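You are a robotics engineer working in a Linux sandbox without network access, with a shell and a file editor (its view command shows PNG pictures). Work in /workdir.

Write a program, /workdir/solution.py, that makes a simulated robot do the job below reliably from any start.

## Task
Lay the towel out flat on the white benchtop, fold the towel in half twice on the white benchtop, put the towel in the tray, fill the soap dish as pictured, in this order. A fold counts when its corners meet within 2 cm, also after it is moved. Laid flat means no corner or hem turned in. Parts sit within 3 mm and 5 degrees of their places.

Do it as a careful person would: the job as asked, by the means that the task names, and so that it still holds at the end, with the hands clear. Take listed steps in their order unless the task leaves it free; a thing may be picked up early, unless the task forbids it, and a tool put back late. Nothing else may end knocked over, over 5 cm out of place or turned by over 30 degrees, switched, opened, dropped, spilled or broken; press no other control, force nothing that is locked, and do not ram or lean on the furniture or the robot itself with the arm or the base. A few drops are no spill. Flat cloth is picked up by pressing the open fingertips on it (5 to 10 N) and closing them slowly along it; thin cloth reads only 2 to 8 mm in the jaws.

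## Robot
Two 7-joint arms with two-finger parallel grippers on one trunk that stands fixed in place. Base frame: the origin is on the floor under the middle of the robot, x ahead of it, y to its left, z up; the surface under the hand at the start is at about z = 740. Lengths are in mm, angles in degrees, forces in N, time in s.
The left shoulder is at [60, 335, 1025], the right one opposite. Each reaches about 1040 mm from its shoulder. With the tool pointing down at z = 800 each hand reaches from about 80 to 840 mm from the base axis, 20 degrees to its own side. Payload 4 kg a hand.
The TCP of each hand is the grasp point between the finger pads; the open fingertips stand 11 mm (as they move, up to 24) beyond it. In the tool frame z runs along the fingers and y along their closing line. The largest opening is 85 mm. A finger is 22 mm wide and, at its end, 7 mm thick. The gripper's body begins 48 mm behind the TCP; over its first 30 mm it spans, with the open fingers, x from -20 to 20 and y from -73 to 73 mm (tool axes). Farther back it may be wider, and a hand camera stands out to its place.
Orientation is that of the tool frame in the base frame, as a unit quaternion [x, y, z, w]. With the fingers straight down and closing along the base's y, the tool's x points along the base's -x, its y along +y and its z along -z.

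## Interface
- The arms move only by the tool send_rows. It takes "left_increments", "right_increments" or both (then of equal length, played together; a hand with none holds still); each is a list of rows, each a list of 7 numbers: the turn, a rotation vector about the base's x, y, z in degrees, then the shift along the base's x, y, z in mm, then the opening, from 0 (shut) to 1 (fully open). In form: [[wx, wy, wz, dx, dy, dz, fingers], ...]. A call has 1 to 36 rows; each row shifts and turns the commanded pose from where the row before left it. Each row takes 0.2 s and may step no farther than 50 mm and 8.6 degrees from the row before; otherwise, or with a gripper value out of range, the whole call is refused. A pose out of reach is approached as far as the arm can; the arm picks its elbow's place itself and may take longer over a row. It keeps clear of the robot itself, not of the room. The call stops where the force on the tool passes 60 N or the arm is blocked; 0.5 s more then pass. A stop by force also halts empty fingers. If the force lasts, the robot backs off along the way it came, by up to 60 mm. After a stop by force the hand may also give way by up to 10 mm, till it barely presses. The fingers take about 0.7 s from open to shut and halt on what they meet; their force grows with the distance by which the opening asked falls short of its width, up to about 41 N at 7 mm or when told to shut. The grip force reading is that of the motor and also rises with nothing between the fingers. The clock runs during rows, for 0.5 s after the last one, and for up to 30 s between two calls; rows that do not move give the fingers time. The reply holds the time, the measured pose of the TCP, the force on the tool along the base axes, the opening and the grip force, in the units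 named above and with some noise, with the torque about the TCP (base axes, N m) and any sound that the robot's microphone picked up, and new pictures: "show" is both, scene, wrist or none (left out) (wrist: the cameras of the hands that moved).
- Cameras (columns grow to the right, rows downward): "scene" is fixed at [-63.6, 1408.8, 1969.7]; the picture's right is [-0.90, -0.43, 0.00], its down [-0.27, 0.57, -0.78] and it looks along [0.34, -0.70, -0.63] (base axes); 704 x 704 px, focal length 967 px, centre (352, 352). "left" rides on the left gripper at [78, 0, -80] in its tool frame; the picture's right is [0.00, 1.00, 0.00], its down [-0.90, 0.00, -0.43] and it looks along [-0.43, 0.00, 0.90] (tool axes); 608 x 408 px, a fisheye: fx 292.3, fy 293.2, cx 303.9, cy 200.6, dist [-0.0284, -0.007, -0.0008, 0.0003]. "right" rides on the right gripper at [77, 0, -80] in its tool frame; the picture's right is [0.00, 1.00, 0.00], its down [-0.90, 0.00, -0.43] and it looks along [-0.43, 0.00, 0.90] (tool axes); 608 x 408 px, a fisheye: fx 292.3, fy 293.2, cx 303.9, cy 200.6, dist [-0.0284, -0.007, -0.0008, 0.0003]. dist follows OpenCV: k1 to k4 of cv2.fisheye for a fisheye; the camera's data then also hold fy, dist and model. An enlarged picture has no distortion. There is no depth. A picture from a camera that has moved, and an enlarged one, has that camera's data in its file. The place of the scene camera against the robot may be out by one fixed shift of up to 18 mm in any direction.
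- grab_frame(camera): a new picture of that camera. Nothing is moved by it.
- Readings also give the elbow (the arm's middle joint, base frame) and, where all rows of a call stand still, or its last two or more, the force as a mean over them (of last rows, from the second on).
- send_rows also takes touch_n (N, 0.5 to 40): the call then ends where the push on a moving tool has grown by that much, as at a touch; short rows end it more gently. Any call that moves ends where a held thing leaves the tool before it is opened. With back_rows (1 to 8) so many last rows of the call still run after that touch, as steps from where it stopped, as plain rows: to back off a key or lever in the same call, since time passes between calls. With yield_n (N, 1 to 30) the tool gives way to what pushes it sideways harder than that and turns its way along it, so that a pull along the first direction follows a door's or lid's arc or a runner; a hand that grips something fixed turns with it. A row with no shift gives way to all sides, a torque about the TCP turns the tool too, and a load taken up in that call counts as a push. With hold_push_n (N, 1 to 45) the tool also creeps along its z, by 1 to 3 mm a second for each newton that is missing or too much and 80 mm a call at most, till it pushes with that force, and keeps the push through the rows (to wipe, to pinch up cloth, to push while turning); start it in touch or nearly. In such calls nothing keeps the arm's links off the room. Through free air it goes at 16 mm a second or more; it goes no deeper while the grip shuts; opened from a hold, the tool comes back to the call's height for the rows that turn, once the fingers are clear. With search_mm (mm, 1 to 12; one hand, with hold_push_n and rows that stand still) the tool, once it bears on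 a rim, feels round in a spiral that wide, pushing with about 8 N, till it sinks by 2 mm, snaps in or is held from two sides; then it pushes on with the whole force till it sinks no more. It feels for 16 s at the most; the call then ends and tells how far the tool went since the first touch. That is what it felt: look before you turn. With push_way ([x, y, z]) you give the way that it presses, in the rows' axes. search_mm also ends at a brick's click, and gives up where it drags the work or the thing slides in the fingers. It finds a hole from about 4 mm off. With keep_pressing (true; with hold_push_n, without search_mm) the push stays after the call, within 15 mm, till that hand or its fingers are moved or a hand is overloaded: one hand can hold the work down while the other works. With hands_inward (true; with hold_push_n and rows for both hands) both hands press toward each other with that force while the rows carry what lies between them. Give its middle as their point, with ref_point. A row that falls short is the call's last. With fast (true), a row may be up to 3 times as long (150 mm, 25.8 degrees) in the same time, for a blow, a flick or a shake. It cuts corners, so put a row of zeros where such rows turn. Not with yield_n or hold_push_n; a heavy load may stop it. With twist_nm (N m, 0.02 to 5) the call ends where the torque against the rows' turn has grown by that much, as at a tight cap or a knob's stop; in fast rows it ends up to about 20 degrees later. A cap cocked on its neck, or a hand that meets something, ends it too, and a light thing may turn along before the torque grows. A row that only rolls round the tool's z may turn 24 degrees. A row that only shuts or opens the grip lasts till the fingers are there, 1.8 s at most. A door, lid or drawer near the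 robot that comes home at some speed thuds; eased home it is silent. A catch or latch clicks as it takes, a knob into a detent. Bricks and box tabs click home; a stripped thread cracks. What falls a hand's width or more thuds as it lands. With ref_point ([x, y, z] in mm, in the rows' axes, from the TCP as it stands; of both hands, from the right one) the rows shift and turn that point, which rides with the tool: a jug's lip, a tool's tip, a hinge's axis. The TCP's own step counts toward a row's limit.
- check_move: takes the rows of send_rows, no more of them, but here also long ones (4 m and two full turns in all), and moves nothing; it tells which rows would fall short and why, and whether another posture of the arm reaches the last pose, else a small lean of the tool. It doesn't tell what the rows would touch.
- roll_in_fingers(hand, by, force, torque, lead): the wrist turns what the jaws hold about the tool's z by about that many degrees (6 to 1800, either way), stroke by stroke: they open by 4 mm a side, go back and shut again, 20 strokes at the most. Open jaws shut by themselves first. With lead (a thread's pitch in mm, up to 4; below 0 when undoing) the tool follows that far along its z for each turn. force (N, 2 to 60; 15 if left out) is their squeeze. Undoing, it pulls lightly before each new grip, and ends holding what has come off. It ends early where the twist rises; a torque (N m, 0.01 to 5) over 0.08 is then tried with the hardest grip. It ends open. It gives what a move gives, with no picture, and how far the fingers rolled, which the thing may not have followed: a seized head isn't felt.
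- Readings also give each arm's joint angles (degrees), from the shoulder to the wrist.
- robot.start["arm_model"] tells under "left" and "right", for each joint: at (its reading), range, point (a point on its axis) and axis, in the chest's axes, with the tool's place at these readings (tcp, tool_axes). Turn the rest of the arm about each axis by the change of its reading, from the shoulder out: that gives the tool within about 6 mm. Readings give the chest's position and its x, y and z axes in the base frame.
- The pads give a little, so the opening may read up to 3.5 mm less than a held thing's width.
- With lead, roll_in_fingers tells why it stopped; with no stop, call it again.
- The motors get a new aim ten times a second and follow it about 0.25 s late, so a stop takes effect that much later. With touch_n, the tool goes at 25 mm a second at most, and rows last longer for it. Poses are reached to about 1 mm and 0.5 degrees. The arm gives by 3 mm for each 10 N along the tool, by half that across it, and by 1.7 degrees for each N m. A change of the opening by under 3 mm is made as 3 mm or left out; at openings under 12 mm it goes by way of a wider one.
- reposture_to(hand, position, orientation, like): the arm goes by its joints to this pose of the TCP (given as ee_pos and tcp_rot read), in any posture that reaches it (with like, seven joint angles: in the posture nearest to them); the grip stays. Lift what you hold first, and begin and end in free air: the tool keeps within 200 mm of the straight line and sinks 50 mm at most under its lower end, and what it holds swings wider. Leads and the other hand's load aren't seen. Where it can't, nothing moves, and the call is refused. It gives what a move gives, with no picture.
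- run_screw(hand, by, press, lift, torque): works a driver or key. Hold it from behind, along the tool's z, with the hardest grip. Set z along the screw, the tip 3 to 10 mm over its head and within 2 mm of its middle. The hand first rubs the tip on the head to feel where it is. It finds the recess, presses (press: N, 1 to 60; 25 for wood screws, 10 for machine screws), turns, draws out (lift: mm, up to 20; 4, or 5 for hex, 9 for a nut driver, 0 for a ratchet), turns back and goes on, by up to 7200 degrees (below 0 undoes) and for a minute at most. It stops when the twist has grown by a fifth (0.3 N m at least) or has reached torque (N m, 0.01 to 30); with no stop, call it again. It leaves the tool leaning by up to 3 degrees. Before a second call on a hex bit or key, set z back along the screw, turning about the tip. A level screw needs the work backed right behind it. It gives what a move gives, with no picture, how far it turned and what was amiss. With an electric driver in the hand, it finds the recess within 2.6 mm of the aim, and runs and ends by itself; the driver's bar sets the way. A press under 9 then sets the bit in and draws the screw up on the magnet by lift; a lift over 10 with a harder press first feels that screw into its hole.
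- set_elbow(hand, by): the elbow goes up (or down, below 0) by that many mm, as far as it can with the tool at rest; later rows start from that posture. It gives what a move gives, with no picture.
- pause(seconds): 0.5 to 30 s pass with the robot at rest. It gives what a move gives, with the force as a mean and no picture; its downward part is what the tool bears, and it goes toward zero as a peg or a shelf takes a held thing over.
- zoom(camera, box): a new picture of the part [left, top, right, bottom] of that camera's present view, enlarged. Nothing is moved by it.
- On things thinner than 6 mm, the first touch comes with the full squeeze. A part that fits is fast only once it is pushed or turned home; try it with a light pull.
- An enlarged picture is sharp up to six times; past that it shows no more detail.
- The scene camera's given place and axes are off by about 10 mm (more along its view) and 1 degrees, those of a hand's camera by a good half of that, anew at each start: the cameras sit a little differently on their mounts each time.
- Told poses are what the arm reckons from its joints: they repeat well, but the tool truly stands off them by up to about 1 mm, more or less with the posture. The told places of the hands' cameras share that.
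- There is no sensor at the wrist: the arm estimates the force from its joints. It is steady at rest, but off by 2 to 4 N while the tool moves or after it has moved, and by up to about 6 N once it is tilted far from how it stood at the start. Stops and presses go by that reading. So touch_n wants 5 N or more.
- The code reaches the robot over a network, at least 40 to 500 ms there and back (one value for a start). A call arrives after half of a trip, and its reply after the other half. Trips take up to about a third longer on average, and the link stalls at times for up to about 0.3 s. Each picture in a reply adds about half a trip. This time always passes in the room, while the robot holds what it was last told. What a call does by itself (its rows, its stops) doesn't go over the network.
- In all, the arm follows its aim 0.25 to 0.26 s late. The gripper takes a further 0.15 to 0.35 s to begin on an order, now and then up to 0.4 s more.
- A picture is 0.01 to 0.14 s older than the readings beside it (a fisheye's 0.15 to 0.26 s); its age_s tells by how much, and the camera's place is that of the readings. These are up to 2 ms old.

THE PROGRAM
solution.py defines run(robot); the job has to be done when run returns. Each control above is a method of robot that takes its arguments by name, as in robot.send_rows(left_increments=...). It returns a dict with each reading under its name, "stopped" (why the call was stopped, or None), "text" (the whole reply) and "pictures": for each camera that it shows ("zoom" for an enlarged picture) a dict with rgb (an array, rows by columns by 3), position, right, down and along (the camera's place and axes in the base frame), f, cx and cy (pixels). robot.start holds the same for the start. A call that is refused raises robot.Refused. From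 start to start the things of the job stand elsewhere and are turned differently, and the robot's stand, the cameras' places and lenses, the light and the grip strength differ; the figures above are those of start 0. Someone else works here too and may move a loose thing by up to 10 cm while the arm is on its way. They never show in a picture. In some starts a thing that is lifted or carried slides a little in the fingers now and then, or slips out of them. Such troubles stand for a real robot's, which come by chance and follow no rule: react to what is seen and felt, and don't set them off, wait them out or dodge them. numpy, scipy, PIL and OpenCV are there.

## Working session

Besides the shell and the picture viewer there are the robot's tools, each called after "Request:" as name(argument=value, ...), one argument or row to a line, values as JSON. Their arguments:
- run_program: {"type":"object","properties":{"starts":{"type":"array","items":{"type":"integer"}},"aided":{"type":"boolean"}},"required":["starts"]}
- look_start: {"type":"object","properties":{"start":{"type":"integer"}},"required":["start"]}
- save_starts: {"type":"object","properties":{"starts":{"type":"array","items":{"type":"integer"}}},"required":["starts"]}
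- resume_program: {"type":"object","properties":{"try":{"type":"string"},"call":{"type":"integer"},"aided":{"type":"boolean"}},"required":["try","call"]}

Start 0 reads:
clock: 0.0
left_ee_pos: [431.6, 157.9, 1090.3]
left_tcp_rot: [0.0, 1.0, 0.0, 0.0]
left_ft_force: [0.0, 0.0, 0.0]
left_ft_torque: [0.0, 0.0, 0.0]
left_width: 85.2
left_grip_force: 0.2
left_joint angles: [-4.7, 17.5, -40.8, 81.9, 11.4, 84.8, 144.1]
left_elbow: [182.1, 346.9, 1426.9]
right_ee_pos: [445.5, -311.5, 1053.0]
right_tcp_rot: [0.001, 1.0, 0.0, 0.0]
right_ft_force: [0.0, 0.0, 0.0]
right_ft_torque: [0.0, 0.0, 0.0]
right_width: 85.2
right_grip_force: 0.2
right_joint angles: [-48.9, 36.7, -89.4, 91.2, 36.7, 88.6, 138.6]
right_elbow: [212.9, -523.0, 1366.1]
chest position: [0.0, 0.0, 1024.6]
chest axes: [[1.0, -0.0002, 0.0], [0.0002, 1.0, 0.0], [0.0, 0.0, 1.0]]
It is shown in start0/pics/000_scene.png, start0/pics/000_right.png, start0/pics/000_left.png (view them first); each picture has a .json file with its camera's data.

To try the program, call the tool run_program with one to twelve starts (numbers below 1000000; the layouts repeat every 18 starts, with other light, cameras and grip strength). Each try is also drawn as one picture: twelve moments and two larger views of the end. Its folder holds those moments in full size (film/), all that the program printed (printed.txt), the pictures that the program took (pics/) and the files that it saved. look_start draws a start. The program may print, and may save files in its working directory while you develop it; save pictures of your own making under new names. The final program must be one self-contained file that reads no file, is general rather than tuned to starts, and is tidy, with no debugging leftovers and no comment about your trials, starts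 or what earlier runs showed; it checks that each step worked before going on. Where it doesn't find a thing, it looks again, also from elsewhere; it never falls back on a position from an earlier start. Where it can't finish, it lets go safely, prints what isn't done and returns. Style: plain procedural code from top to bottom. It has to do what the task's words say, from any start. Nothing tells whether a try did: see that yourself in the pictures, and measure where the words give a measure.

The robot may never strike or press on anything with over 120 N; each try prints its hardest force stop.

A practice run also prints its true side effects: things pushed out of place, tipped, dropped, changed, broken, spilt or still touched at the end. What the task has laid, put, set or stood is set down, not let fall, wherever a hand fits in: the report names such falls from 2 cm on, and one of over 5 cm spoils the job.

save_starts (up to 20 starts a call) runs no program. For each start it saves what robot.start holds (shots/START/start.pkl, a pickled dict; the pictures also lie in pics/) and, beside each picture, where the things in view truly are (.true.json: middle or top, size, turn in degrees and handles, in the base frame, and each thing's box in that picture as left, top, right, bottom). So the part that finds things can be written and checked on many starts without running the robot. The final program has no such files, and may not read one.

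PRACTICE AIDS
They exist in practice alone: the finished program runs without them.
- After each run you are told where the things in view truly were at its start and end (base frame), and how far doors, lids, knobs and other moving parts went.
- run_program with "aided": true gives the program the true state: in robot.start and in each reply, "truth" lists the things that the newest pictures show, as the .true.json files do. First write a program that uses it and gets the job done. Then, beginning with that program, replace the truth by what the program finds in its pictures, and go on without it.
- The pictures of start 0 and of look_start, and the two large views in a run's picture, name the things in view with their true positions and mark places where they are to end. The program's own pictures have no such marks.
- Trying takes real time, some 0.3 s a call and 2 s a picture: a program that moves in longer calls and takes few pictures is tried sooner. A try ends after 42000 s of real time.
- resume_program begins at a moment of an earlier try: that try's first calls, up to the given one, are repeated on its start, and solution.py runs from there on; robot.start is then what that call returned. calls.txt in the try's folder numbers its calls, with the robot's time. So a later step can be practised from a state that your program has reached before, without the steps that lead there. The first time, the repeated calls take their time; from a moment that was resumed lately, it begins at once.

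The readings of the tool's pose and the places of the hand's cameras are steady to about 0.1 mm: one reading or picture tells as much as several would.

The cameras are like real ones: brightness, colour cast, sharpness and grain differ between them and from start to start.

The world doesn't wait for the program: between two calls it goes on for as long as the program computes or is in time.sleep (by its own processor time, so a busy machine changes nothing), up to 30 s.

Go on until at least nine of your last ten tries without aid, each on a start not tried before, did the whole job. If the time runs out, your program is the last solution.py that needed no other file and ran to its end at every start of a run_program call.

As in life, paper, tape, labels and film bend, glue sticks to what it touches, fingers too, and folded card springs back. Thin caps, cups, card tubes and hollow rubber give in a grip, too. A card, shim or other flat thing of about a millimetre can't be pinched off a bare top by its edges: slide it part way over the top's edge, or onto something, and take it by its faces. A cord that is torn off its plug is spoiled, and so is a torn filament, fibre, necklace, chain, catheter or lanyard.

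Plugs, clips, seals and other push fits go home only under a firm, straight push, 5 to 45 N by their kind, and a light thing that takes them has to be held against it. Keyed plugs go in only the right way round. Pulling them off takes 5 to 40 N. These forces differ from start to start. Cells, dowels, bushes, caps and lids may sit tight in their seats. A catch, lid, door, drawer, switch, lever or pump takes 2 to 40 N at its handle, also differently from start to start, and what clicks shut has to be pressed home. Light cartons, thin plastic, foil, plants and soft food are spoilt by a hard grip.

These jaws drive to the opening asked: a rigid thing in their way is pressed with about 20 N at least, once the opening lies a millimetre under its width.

```bash
cd /workdir; ls -laR . | head -50; cat start0/pics/*.json; nproc; free -g; python3 -c "import cv2, scipy, numpy; print(cv2.__version__, scipy.__version__, numpy.__version__)"; pip list 2>/dev/null
```

```text
.:
total 16
drwxr-xr-x  4 agent agent 4096 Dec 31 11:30 .
drwxr-xr-x 22 root  root  4096 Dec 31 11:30 ..
drwxr-xr-x  2 agent agent 4096 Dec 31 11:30 pics
drwxr-xr-x  3 agent agent 4096 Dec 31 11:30 start0

./pics:
total 8
drwxr-xr-x 2 agent agent 4096 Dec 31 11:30 .
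drwxr-xr-x 4 agent agent 4096 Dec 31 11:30 ..

./start0:
total 12
drwxr-xr-x 3 agent agent 4096 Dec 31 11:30 .
drwxr-xr-x 4 agent agent 4096 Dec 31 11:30 ..
drwxr-xr-x 2 agent agent 4096 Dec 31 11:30 pics

./start0/pics:
total 1368
drwxr-xr-x 2 agent agent   4096 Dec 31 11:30 .
drwxr-xr-x 3 agent agent   4096 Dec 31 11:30 ..
-rw-r--r-- 1 agent agent    271 Jan  1  1970 000_left.json
-rw-r--r-- 1 agent agent 319400 Jan  1  1970 000_left.png
-rw-r--r-- 1 agent agent    272 Jan  1  1970 000_right.json
-rw-r--r-- 1 agent agent 292959 Jan  1  1970 000_right.png
-rw-r--r-- 1 agent agent    197 Jan  1  1970 000_scene.json
-rw-r--r-- 1 agent agent 764869 Jan  1  1970 000_scene.png
{"position": [353.6, 158.3, 1170.1], "right": [0.0007, 1.0, -0.0008], "down": [0.9033, -0.0003, 0.4291], "along": [0.4291, -0.001, -0.9033], "f": 292.3, "cx": 303.9, "cy": 200.6, "fy": 293.2, "dist": [-0.0284, -0.007, -0.0008, 0.0003], "model": "fisheye", "age_s": 0.213}{"position": [368.5, -311.4, 1133.9], "right": [0.001, 1.0, -0.0009], "down": [0.9032, -0.0006, 0.4292], "along": [0.4292, -0.0012, -0.9032], "f": 292.3, "cx": 303.9, "cy": 200.6, "fy": 293.2, "dist": [-0.0284, -0.007, -0.0008, 0.0003], "model": "fisheye", "age_s": 0.169}{"position": [-63.6, 1408.8, 1969.7], "right": [-0.9015, -0.4329, 0.0], "down": [-0.2725, 0.5675, -0.777], "along": [0.3363, -0.7004, -0.6295], "f": 967.1, "cx": 352.0, "cy": 352.0, "age_s": 0.042}2
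               total        used        free      shared  buff/cache   available
Mem:               3           0           3           0           0           3
Swap:              0           0           0
4.12.0 1.16.1 2.3.5
```

View /workdir/start0/pics/000_scene.png

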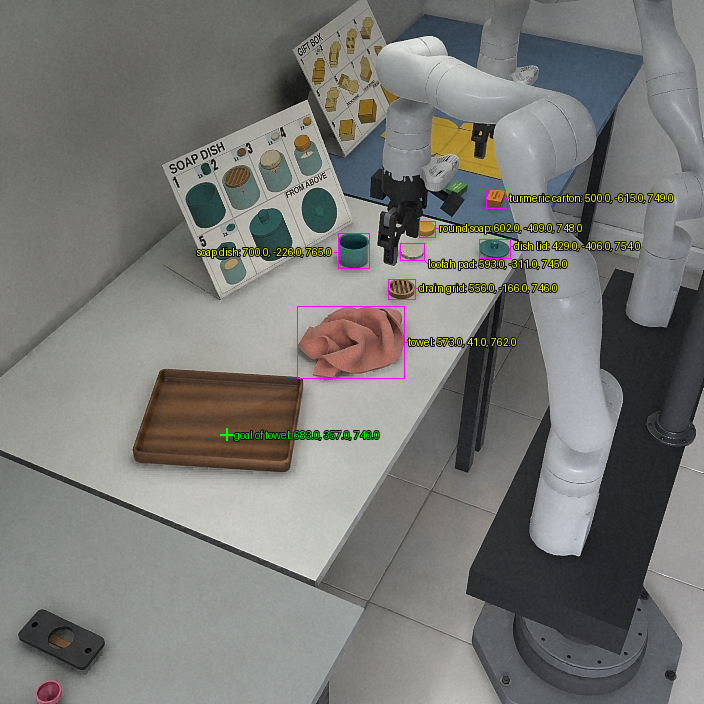

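View /workdir/start0/pics/000_right.png

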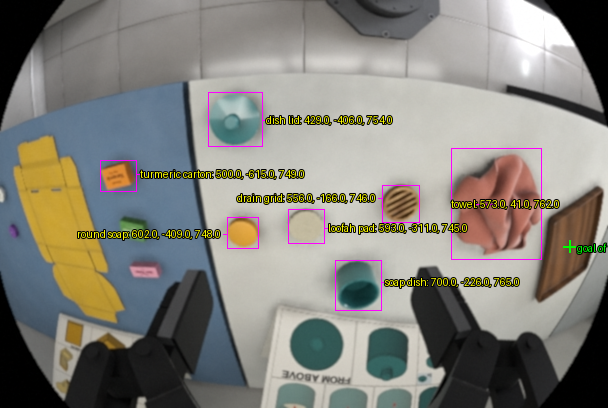

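View /workdir/start0/pics/000_left.png

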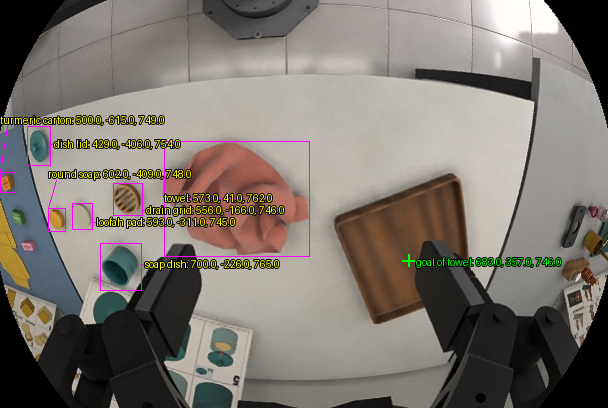

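Request:
save_starts(
  starts=[0,1,2,3,4,5,6,7,8,9,10,11,12,13,14,15,16,17],
)

```text
shots/0: start.pkl, pics/000_scene.true.json, pics/000_right.true.json, pics/000_left.true.json
shots/1: start.pkl, pics/000_scene.true.json, pics/000_right.true.json, pics/000_left.true.json
shots/2: start.pkl, pics/000_scene.true.json, pics/000_right.true.json, pics/000_left.true.json
shots/3: start.pkl, pics/000_scene.true.json, pics/000_right.true.json, pics/000_left.true.json
shots/4: start.pkl, pics/000_scene.true.json, pics/000_right.true.json, pics/000_left.true.json
shots/5: start.pkl, pics/000_scene.true.json, pics/000_right.true.json, pics/000_left.true.json
shots/6: start.pkl, pics/000_scene.true.json, pics/000_right.true.json, pics/000_left.true.json
shots/7: start.pkl, pics/000_scene.true.json, pics/000_right.true.json, pics/000_left.true.json
shots/8: start.pkl, pics/000_scene.true.json, pics/000_right.true.json, pics/000_left.true.json
shots/9: start.pkl, pics/000_scene.true.json, pics/000_right.true.json, pics/000_left.true.json
shots/10: start.pkl, pics/000_scene.true.json, pics/000_right.true.json, pics/000_left.true.json
shots/11: start.pkl, pics/000_scene.true.json, pics/000_right.true.json, pics/000_left.true.json
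shots/12: start.pkl, pics/000_scene.true.json, pics/000_right.true.json, pics/000_left.true.json
shots/13: start.pkl, pics/000_scene.true.json, pics/000_right.true.json, pics/000_left.true.json
shots/14: start.pkl, pics/000_scene.true.json, pics/000_right.true.json, pics/000_left.true.json
shots/15: start.pkl, pics/000_scene.true.json, pics/000_right.true.json, pics/000_left.true.json
shots/16: start.pkl, pics/000_scene.true.json, pics/000_right.true.json, pics/000_left.true.json
shots/17: start.pkl, pics/000_scene.true.json, pics/000_right.true.json, pics/000_left.true.json
```

```bash
cd /workdir; ls shots/0 shots/0/pics; cat shots/0/pics/*.true.json; python3 -c "
import pickle
d=pickle.load(open('shots/0/start.pkl','rb'))
for k,v in d.items():
    if k!='pictures': print(k,':',v)
for k,v in d['pictures'].items(): print(k,{a:(b if a!='rgb' else b.shape) for a,b in v.items()})
"
```

```text
shots/0:
pics
start.pkl

shots/0/pics:
000_left.json
000_left.png
000_left.true.json
000_right.json
000_right.png
000_right.true.json
000_scene.json
000_scene.png
000_scene.true.json
{"time_s": 0.0, "things": [{"name": "towel", "centre": [573.0, 41.0, 762.0], "corners": [[672.0, 36.0, 743.0], [598.0, 165.0, 743.0], [469.0, 40.0, 745.0], [546.0, -77.0, 756.0]], "top_z": 807.0, "own_corners": [[672.0, 36.0, 743.0], [551.0, -56.0, 743.0], [566.0, -57.0, 761.0], [598.0, 165.0, 743.0]], "lies_open": 0.28, "box": [164, 141, 309, 256]}, {"name": "white benchtop", "top": [750.0, 60.0, 740.0], "size": [1040.0, 740.0], "yaw": -90.0}, {"name": "wash tray", "top": [683.0, 357.0, 746.0], "size": [213.0, 263.0], "yaw": -68.0}, {"name": "soap dish", "centre": [700.0, -226.0, 765.0], "size": [70.0, 70.0, 50.0], "yaw": -168.0, "tilt": 0, "foot_top_z": [740.0, 790.0], "box": [100, 243, 141, 290]}, {"name":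 "drain grid", "centre": [556.0, -166.0, 746.0], "size": [58.0, 58.0, 12.0], "yaw": -150.0, "tilt": 0, "foot_top_z": [740.0, 752.0], "box": [113, 183, 142, 215]}, {"name": "loofah pad", "centre": [593.0, -311.0, 745.0], "size": [55.0, 55.0, 10.0], "yaw": -32.0, "tilt": 0, "foot_top_z": [740.0, 750.0], "box": [72, 203, 92, 229]}, {"name": "round soap", "centre": [602.0, -409.0, 748.0], "size": [48.0, 48.0, 16.0], "yaw": -165.0, "tilt": 0, "foot_top_z": [740.0, 756.0], "box": [48, 208, 65, 231]}, {"name": "dish lid", "centre": [429.0, -406.0, 754.0], "size": [70.0, 70.0, 29.0], "yaw": 177.0, "tilt": 0, "foot_top_z": [740.0, 769.0], "box": [27, 126, 50, 165]}, {"name": "turmeric carton", "centre": [500.0, -615.0, 749.0], "size": [54.0, 36.0, 18.0], "yaw": -82.0, "tilt": 0, "foot_top_z": [740.0, 758.0], "box": [0, 172, 15, 192]}]}{"time_s": 0.0, "things": [{"name": "towel", "centre": [573.0, 41.0, 762.0], "corners": [[672.0, 36.0, 743.0], [598.0, 165.0, 743.0], [469.0, 40.0, 745.0], [546.0, -77.0, 756.0]], "top_z": 807.0, "own_corners": [[672.0, 36.0, 743.0], [551.0, -56.0, 743.0], [566.0, -57.0, 761.0], [598.0, 165.0, 743.0]], "lies_open": 0.28, "box": [451, 148, 541, 259]}, {"name": "white benchtop", "top": [750.0, 60.0, 740.0], "size": [1040.0, 740.0], "yaw": -90.0}, {"name": "wash tray", "top": [683.0, 357.0, 746.0], "size": [213.0, 263.0], "yaw": -68.0}, {"name": "soap dish", "centre": [700.0, -226.0, 765.0], "size": [70.0, 70.0, 50.0], "yaw": -168.0, "tilt": 0, "foot_top_z": [740.0, 790.0], "box": [335, 260, 381, 310]}, {"name": "drain grid", "centre": [556.0, -166.0, 746.0], "size": [58.0, 58.0, 12.0], "yaw": -150.0, "tilt": 0, "foot_top_z": [740.0, 752.0], "box": [382, 185, 419, 222]}, {"name": "loofah pad", "centre": [593.0, -311.0, 745.0], "size": [55.0, 55.0, 10.0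], "yaw": -32.0, "tilt": 0, "foot_top_z": [740.0, 750.0], "box": [288, 209, 324, 243]}, {"name": "round soap", "centre": [602.0, -409.0, 748.0], "size": [48.0, 48.0, 16.0], "yaw": -165.0, "tilt": 0, "foot_top_z": [740.0, 756.0], "box": [227, 217, 258, 248]}, {"name": "dish lid", "centre": [429.0, -406.0, 754.0], "size": [70.0, 70.0, 29.0], "yaw": 177.0, "tilt": 0, "foot_top_z": [740.0, 769.0], "box": [208, 92, 262, 146]}, {"name": "turmeric carton", "centre": [500.0, -615.0, 749.0], "size": [54.0, 36.0, 18.0], "yaw": -82.0, "tilt": 0, "foot_top_z": [740.0, 758.0], "box": [100, 160, 136, 191]}]}{"time_s": 0.0, "things": [{"name": "towel", "centre": [573.0, 41.0, 762.0], "corners": [[672.0, 36.0, 743.0], [598.0, 165.0, 743.0], [469.0, 40.0, 745.0], [546.0, -77.0, 756.0]], "top_z": 807.0, "own_corners": [[672.0, 36.0, 743.0], [551.0, -56.0, 743.0], [566.0, -57.0, 761.0], [598.0, 165.0, 743.0]], "lies_open": 0.28, "box": [297, 306, 404, 378]}, {"name": "white benchtop", "top": [750.0, 60.0, 740.0], "size": [1040.0, 740.0], "yaw": -90.0}, {"name": "wash tray", "top": [683.0, 357.0, 746.0], "size": [213.0, 263.0], "yaw": -68.0}, {"name": "soap dish", "centre": [700.0, -226.0, 765.0], "size": [70.0, 70.0, 50.0], "yaw": -168.0, "tilt": 0, "foot_top_z": [740.0, 790.0], "box": [338, 233, 369, 268]}, {"name": "drain grid", "centre": [556.0, -166.0, 746.0], "size": [58.0, 58.0, 12.0], "yaw": -150.0, "tilt": 0, "foot_top_z": [740.0, 752.0], "box": [388, 279, 415, 299]}, {"name": "loofah pad", "centre": [593.0, -311.0, 745.0], "size": [55.0, 55.0, 10.0], "yaw": -32.0, "tilt": 0, "foot_top_z": [740.0, 750.0], "box": [400, 243, 424, 260]}, {"name": "round soap", "centre": [602.0, -409.0, 748.0], "size": [48.0, 48.0, 16.0], "yaw": -165.0, "tilt": 0, "foot_top_z": [740.0, 756.0], "box": [419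, 221, 435, 237]}, {"name": "dish lid", "centre": [429.0, -406.0, 754.0], "size": [70.0, 70.0, 29.0], "yaw": 177.0, "tilt": 0, "foot_top_z": [740.0, 769.0], "box": [479, 239, 510, 258]}, {"name": "turmeric carton", "centre": [500.0, -615.0, 749.0], "size": [54.0, 36.0, 18.0], "yaw": -82.0, "tilt": 0, "foot_top_z": [740.0, 758.0], "box": [486, 189, 505, 208]}]}stopped : None
text : clock: 0.0
left_ee_pos: [431.6, 157.9, 1090.3]
left_tcp_rot: [0.0, 1.0, 0.0, 0.0]
left_ft_force: [0.0, 0.0, 0.0]
left_ft_torque: [0.0, 0.0, 0.0]
left_width: 85.2
left_grip_force: 0.2
left_joint angles: [-4.7, 17.5, -40.8, 81.9, 11.4, 84.8, 144.1]
left_elbow: [182.1, 346.9, 1426.9]
right_ee_pos: [445.5, -311.5, 1053.0]
right_tcp_rot: [0.001, 1.0, 0.0, 0.0]
right_ft_force: [0.0, 0.0, 0.0]
right_ft_torque: [0.0, 0.0, 0.0]
right_width: 85.2
right_grip_force: 0.2
right_joint angles: [-48.9, 36.7, -89.4, 91.2, 36.7, 88.6, 138.6]
right_elbow: [212.9, -523.0, 1366.1]
chest position: [0.0, 0.0, 1024.6]
chest axes: [[1.0, -0.0002, 0.0], [0.0002, 1.0, 0.0], [0.0, 0.0, 1.0]]
clock : 0.0
left_ee_pos : [431.6, 157.9, 1090.3]
left_tcp_rot : [0.0, 1.0, 0.0, 0.0]
left_ft_force : [0.0, 0.0, 0.0]
left_ft_torque : [0.0, 0.0, 0.0]
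left_width : 85.2
left_grip_force : 0.2
left_joint angles : [-4.7, 17.5, -40.8, 81.9, 11.4, 84.8, 144.1]
left_elbow : [182.1, 346.9, 1426.9]
right_ee_pos : [445.5, -311.5, 1053.0]
right_tcp_rot : [0.001, 1.0, 0.0, 0.0]
right_ft_force : [0.0, 0.0, 0.0]
right_ft_torque : [0.0, 0.0, 0.0]
right_width : 85.2
right_grip_force : 0.2
right_joint angles : [-48.9, 36.7, -89.4, 91.2, 36.7, 88.6, 138.6]
right_elbow : [212.9, -523.0, 1366.1]
chest position : [0.0, 0.0, 1024.6]
chest axes : [[1.0, -0.0002, 0.0], [0.0002, 1.0, 0.0], [0.0, 0.0, 1.0]]
arm_model : {'left': {'at': [-4.67, 17.53, -40.84, 81.89, 11.41, 84.77, 144.15], 'range': [[-175.0, 175.0], [-126.0, 126.0], [-175.0, 175.0], [2.0, 145.0], [-175.0, 175.0], [-117.0, 117.0], [-175.0, 175.0]], 'point': [[60.0, 330.0, -128.4], [59.6, 335.4, 0.0], [122.2, 346.9, 200.6], [181.8, 346.9, 402.5], [346.4, 220.1, 384.8], [431.7, 158.2, 375.1], [431.6, 158.0, 207.6]], 'axis': [[0.0, 0.0, -1.0], [-0.0814, 0.9967, 0.0], [0.3001, 0.0245, 0.9536], [0.5599, 0.8048, -0.1969], [0.8069, -0.5836, -0.0911], [0.5861, 0.8103, 0.0], [0.0001, 0.0, -1.0]], 'slides': [False, False, False, False, False, False, False], 'tcp': [431.7, 158.0, 65.6], 'tool_axes': [[-1.0, 0.0005, -0.0001], [0.0005, 1.0, 0.0], [0.0001, 0.0, -1.0]]}, 'right': {'at': [-48.9, 36.69, -89.39, 91.24, 36.7, 88.64, 138.58], 'range': [[-175.0, 175.0], [-126.0, 126.0], [-175.0, 175.0], [2.0, 145.0], [-175.0, 175.0], [-117.0, 117.0], [-175.0, 175.0]], 'point': [[60.0, -330.0, -128.4], [56.0, -333.5, 0.0], [133.8, -432.4, 168.7], [213.1, -523.3, 341.2], [366.2, -381.7, 340.1], [445.6, -311.6, 337.6], [445.5, -311.4, 170.1]], 'axis': [[0.0, 0.0, 1.0], [0.7535, 0.6574, 0.0], [-0.3928, 0.4502, -0.8019], [-0.5192, 0.6111, 0.5975], [-0.7504, -0.6606, 0.0236], [-0.6607, 0.7506, 0.0], [-0.0002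, -0.0001, 1.0]], 'slides': [False, False, False, False, False, False, False], 'tcp': [445.5, -311.4, 28.1], 'tool_axes': [[-1.0, 0.001, -0.0002], [0.001, 1.0, 0.0001], [0.0002, 0.0001, -1.0]]}}
scene {'position': array([ -63.6, 1408.8, 1969.7]), 'right': array([-0.9015, -0.4329,  0.    ]), 'down': array([-0.2725,  0.5675, -0.777 ]), 'along': array([ 0.3363, -0.7004, -0.6295]), 'f': 967.1, 'cx': 352.0, 'cy': 352.0, 'age_s': 0.042, 'rgb': (704, 704, 3)}
right {'position': array([ 368.5, -311.4, 1133.9]), 'right': array([ 1.e-03,  1.e+00, -9.e-04]), 'down': array([ 9.032e-01, -6.000e-04,  4.292e-01]), 'along': array([ 0.4292, -0.0012, -0.9032]), 'f': 292.3, 'cx': 303.9, 'cy': 200.6, 'fy': 293.2, 'dist': array([-0.0284, -0.007 , -0.0008,  0.0003]), 'model': 'fisheye', 'age_s': 0.169, 'rgb': (408, 608, 3)}
left {'position': array([ 353.6,  158.3, 1170.1]), 'right': array([ 7.e-04,  1.e+00, -8.e-04]), 'down': array([ 9.033e-01, -3.000e-04,  4.291e-01]), 'along': array([ 0.4291, -0.001 , -0.9033]), 'f': 292.3, 'cx': 303.9, 'cy': 200.6, 'fy': 293.2, 'dist': array([-0.0284, -0.007 , -0.0008,  0.0003]), 'model': 'fisheye', 'age_s': 0.213, 'rgb': (408, 608, 3)}
```

```bash
cd /workdir; mkdir -p dev view; python3 -c "
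import pickle, numpy as np, cv2
for g in range(2):
    ims=[]
    for s in range(g*9,g*9+9):
        d=pickle.load(open(f'shots/{s}/start.pkl','rb'))
        im=cv2.resize(d['pictures']['scene']['rgb'],(600,600),interpolation=cv2.INTER_AREA).copy()
        cv2.putText(im,str(s),(10,30),0,1,(255,0,0),2)
        ims.append(im)
    M=np.vstack([np.hstack(ims[i*3:i*3+3]) for i in range(3)])
    cv2.imwrite(f'view/scenes{g}.png',M[:,:,::-1])
"
```

```text
(no output)
```

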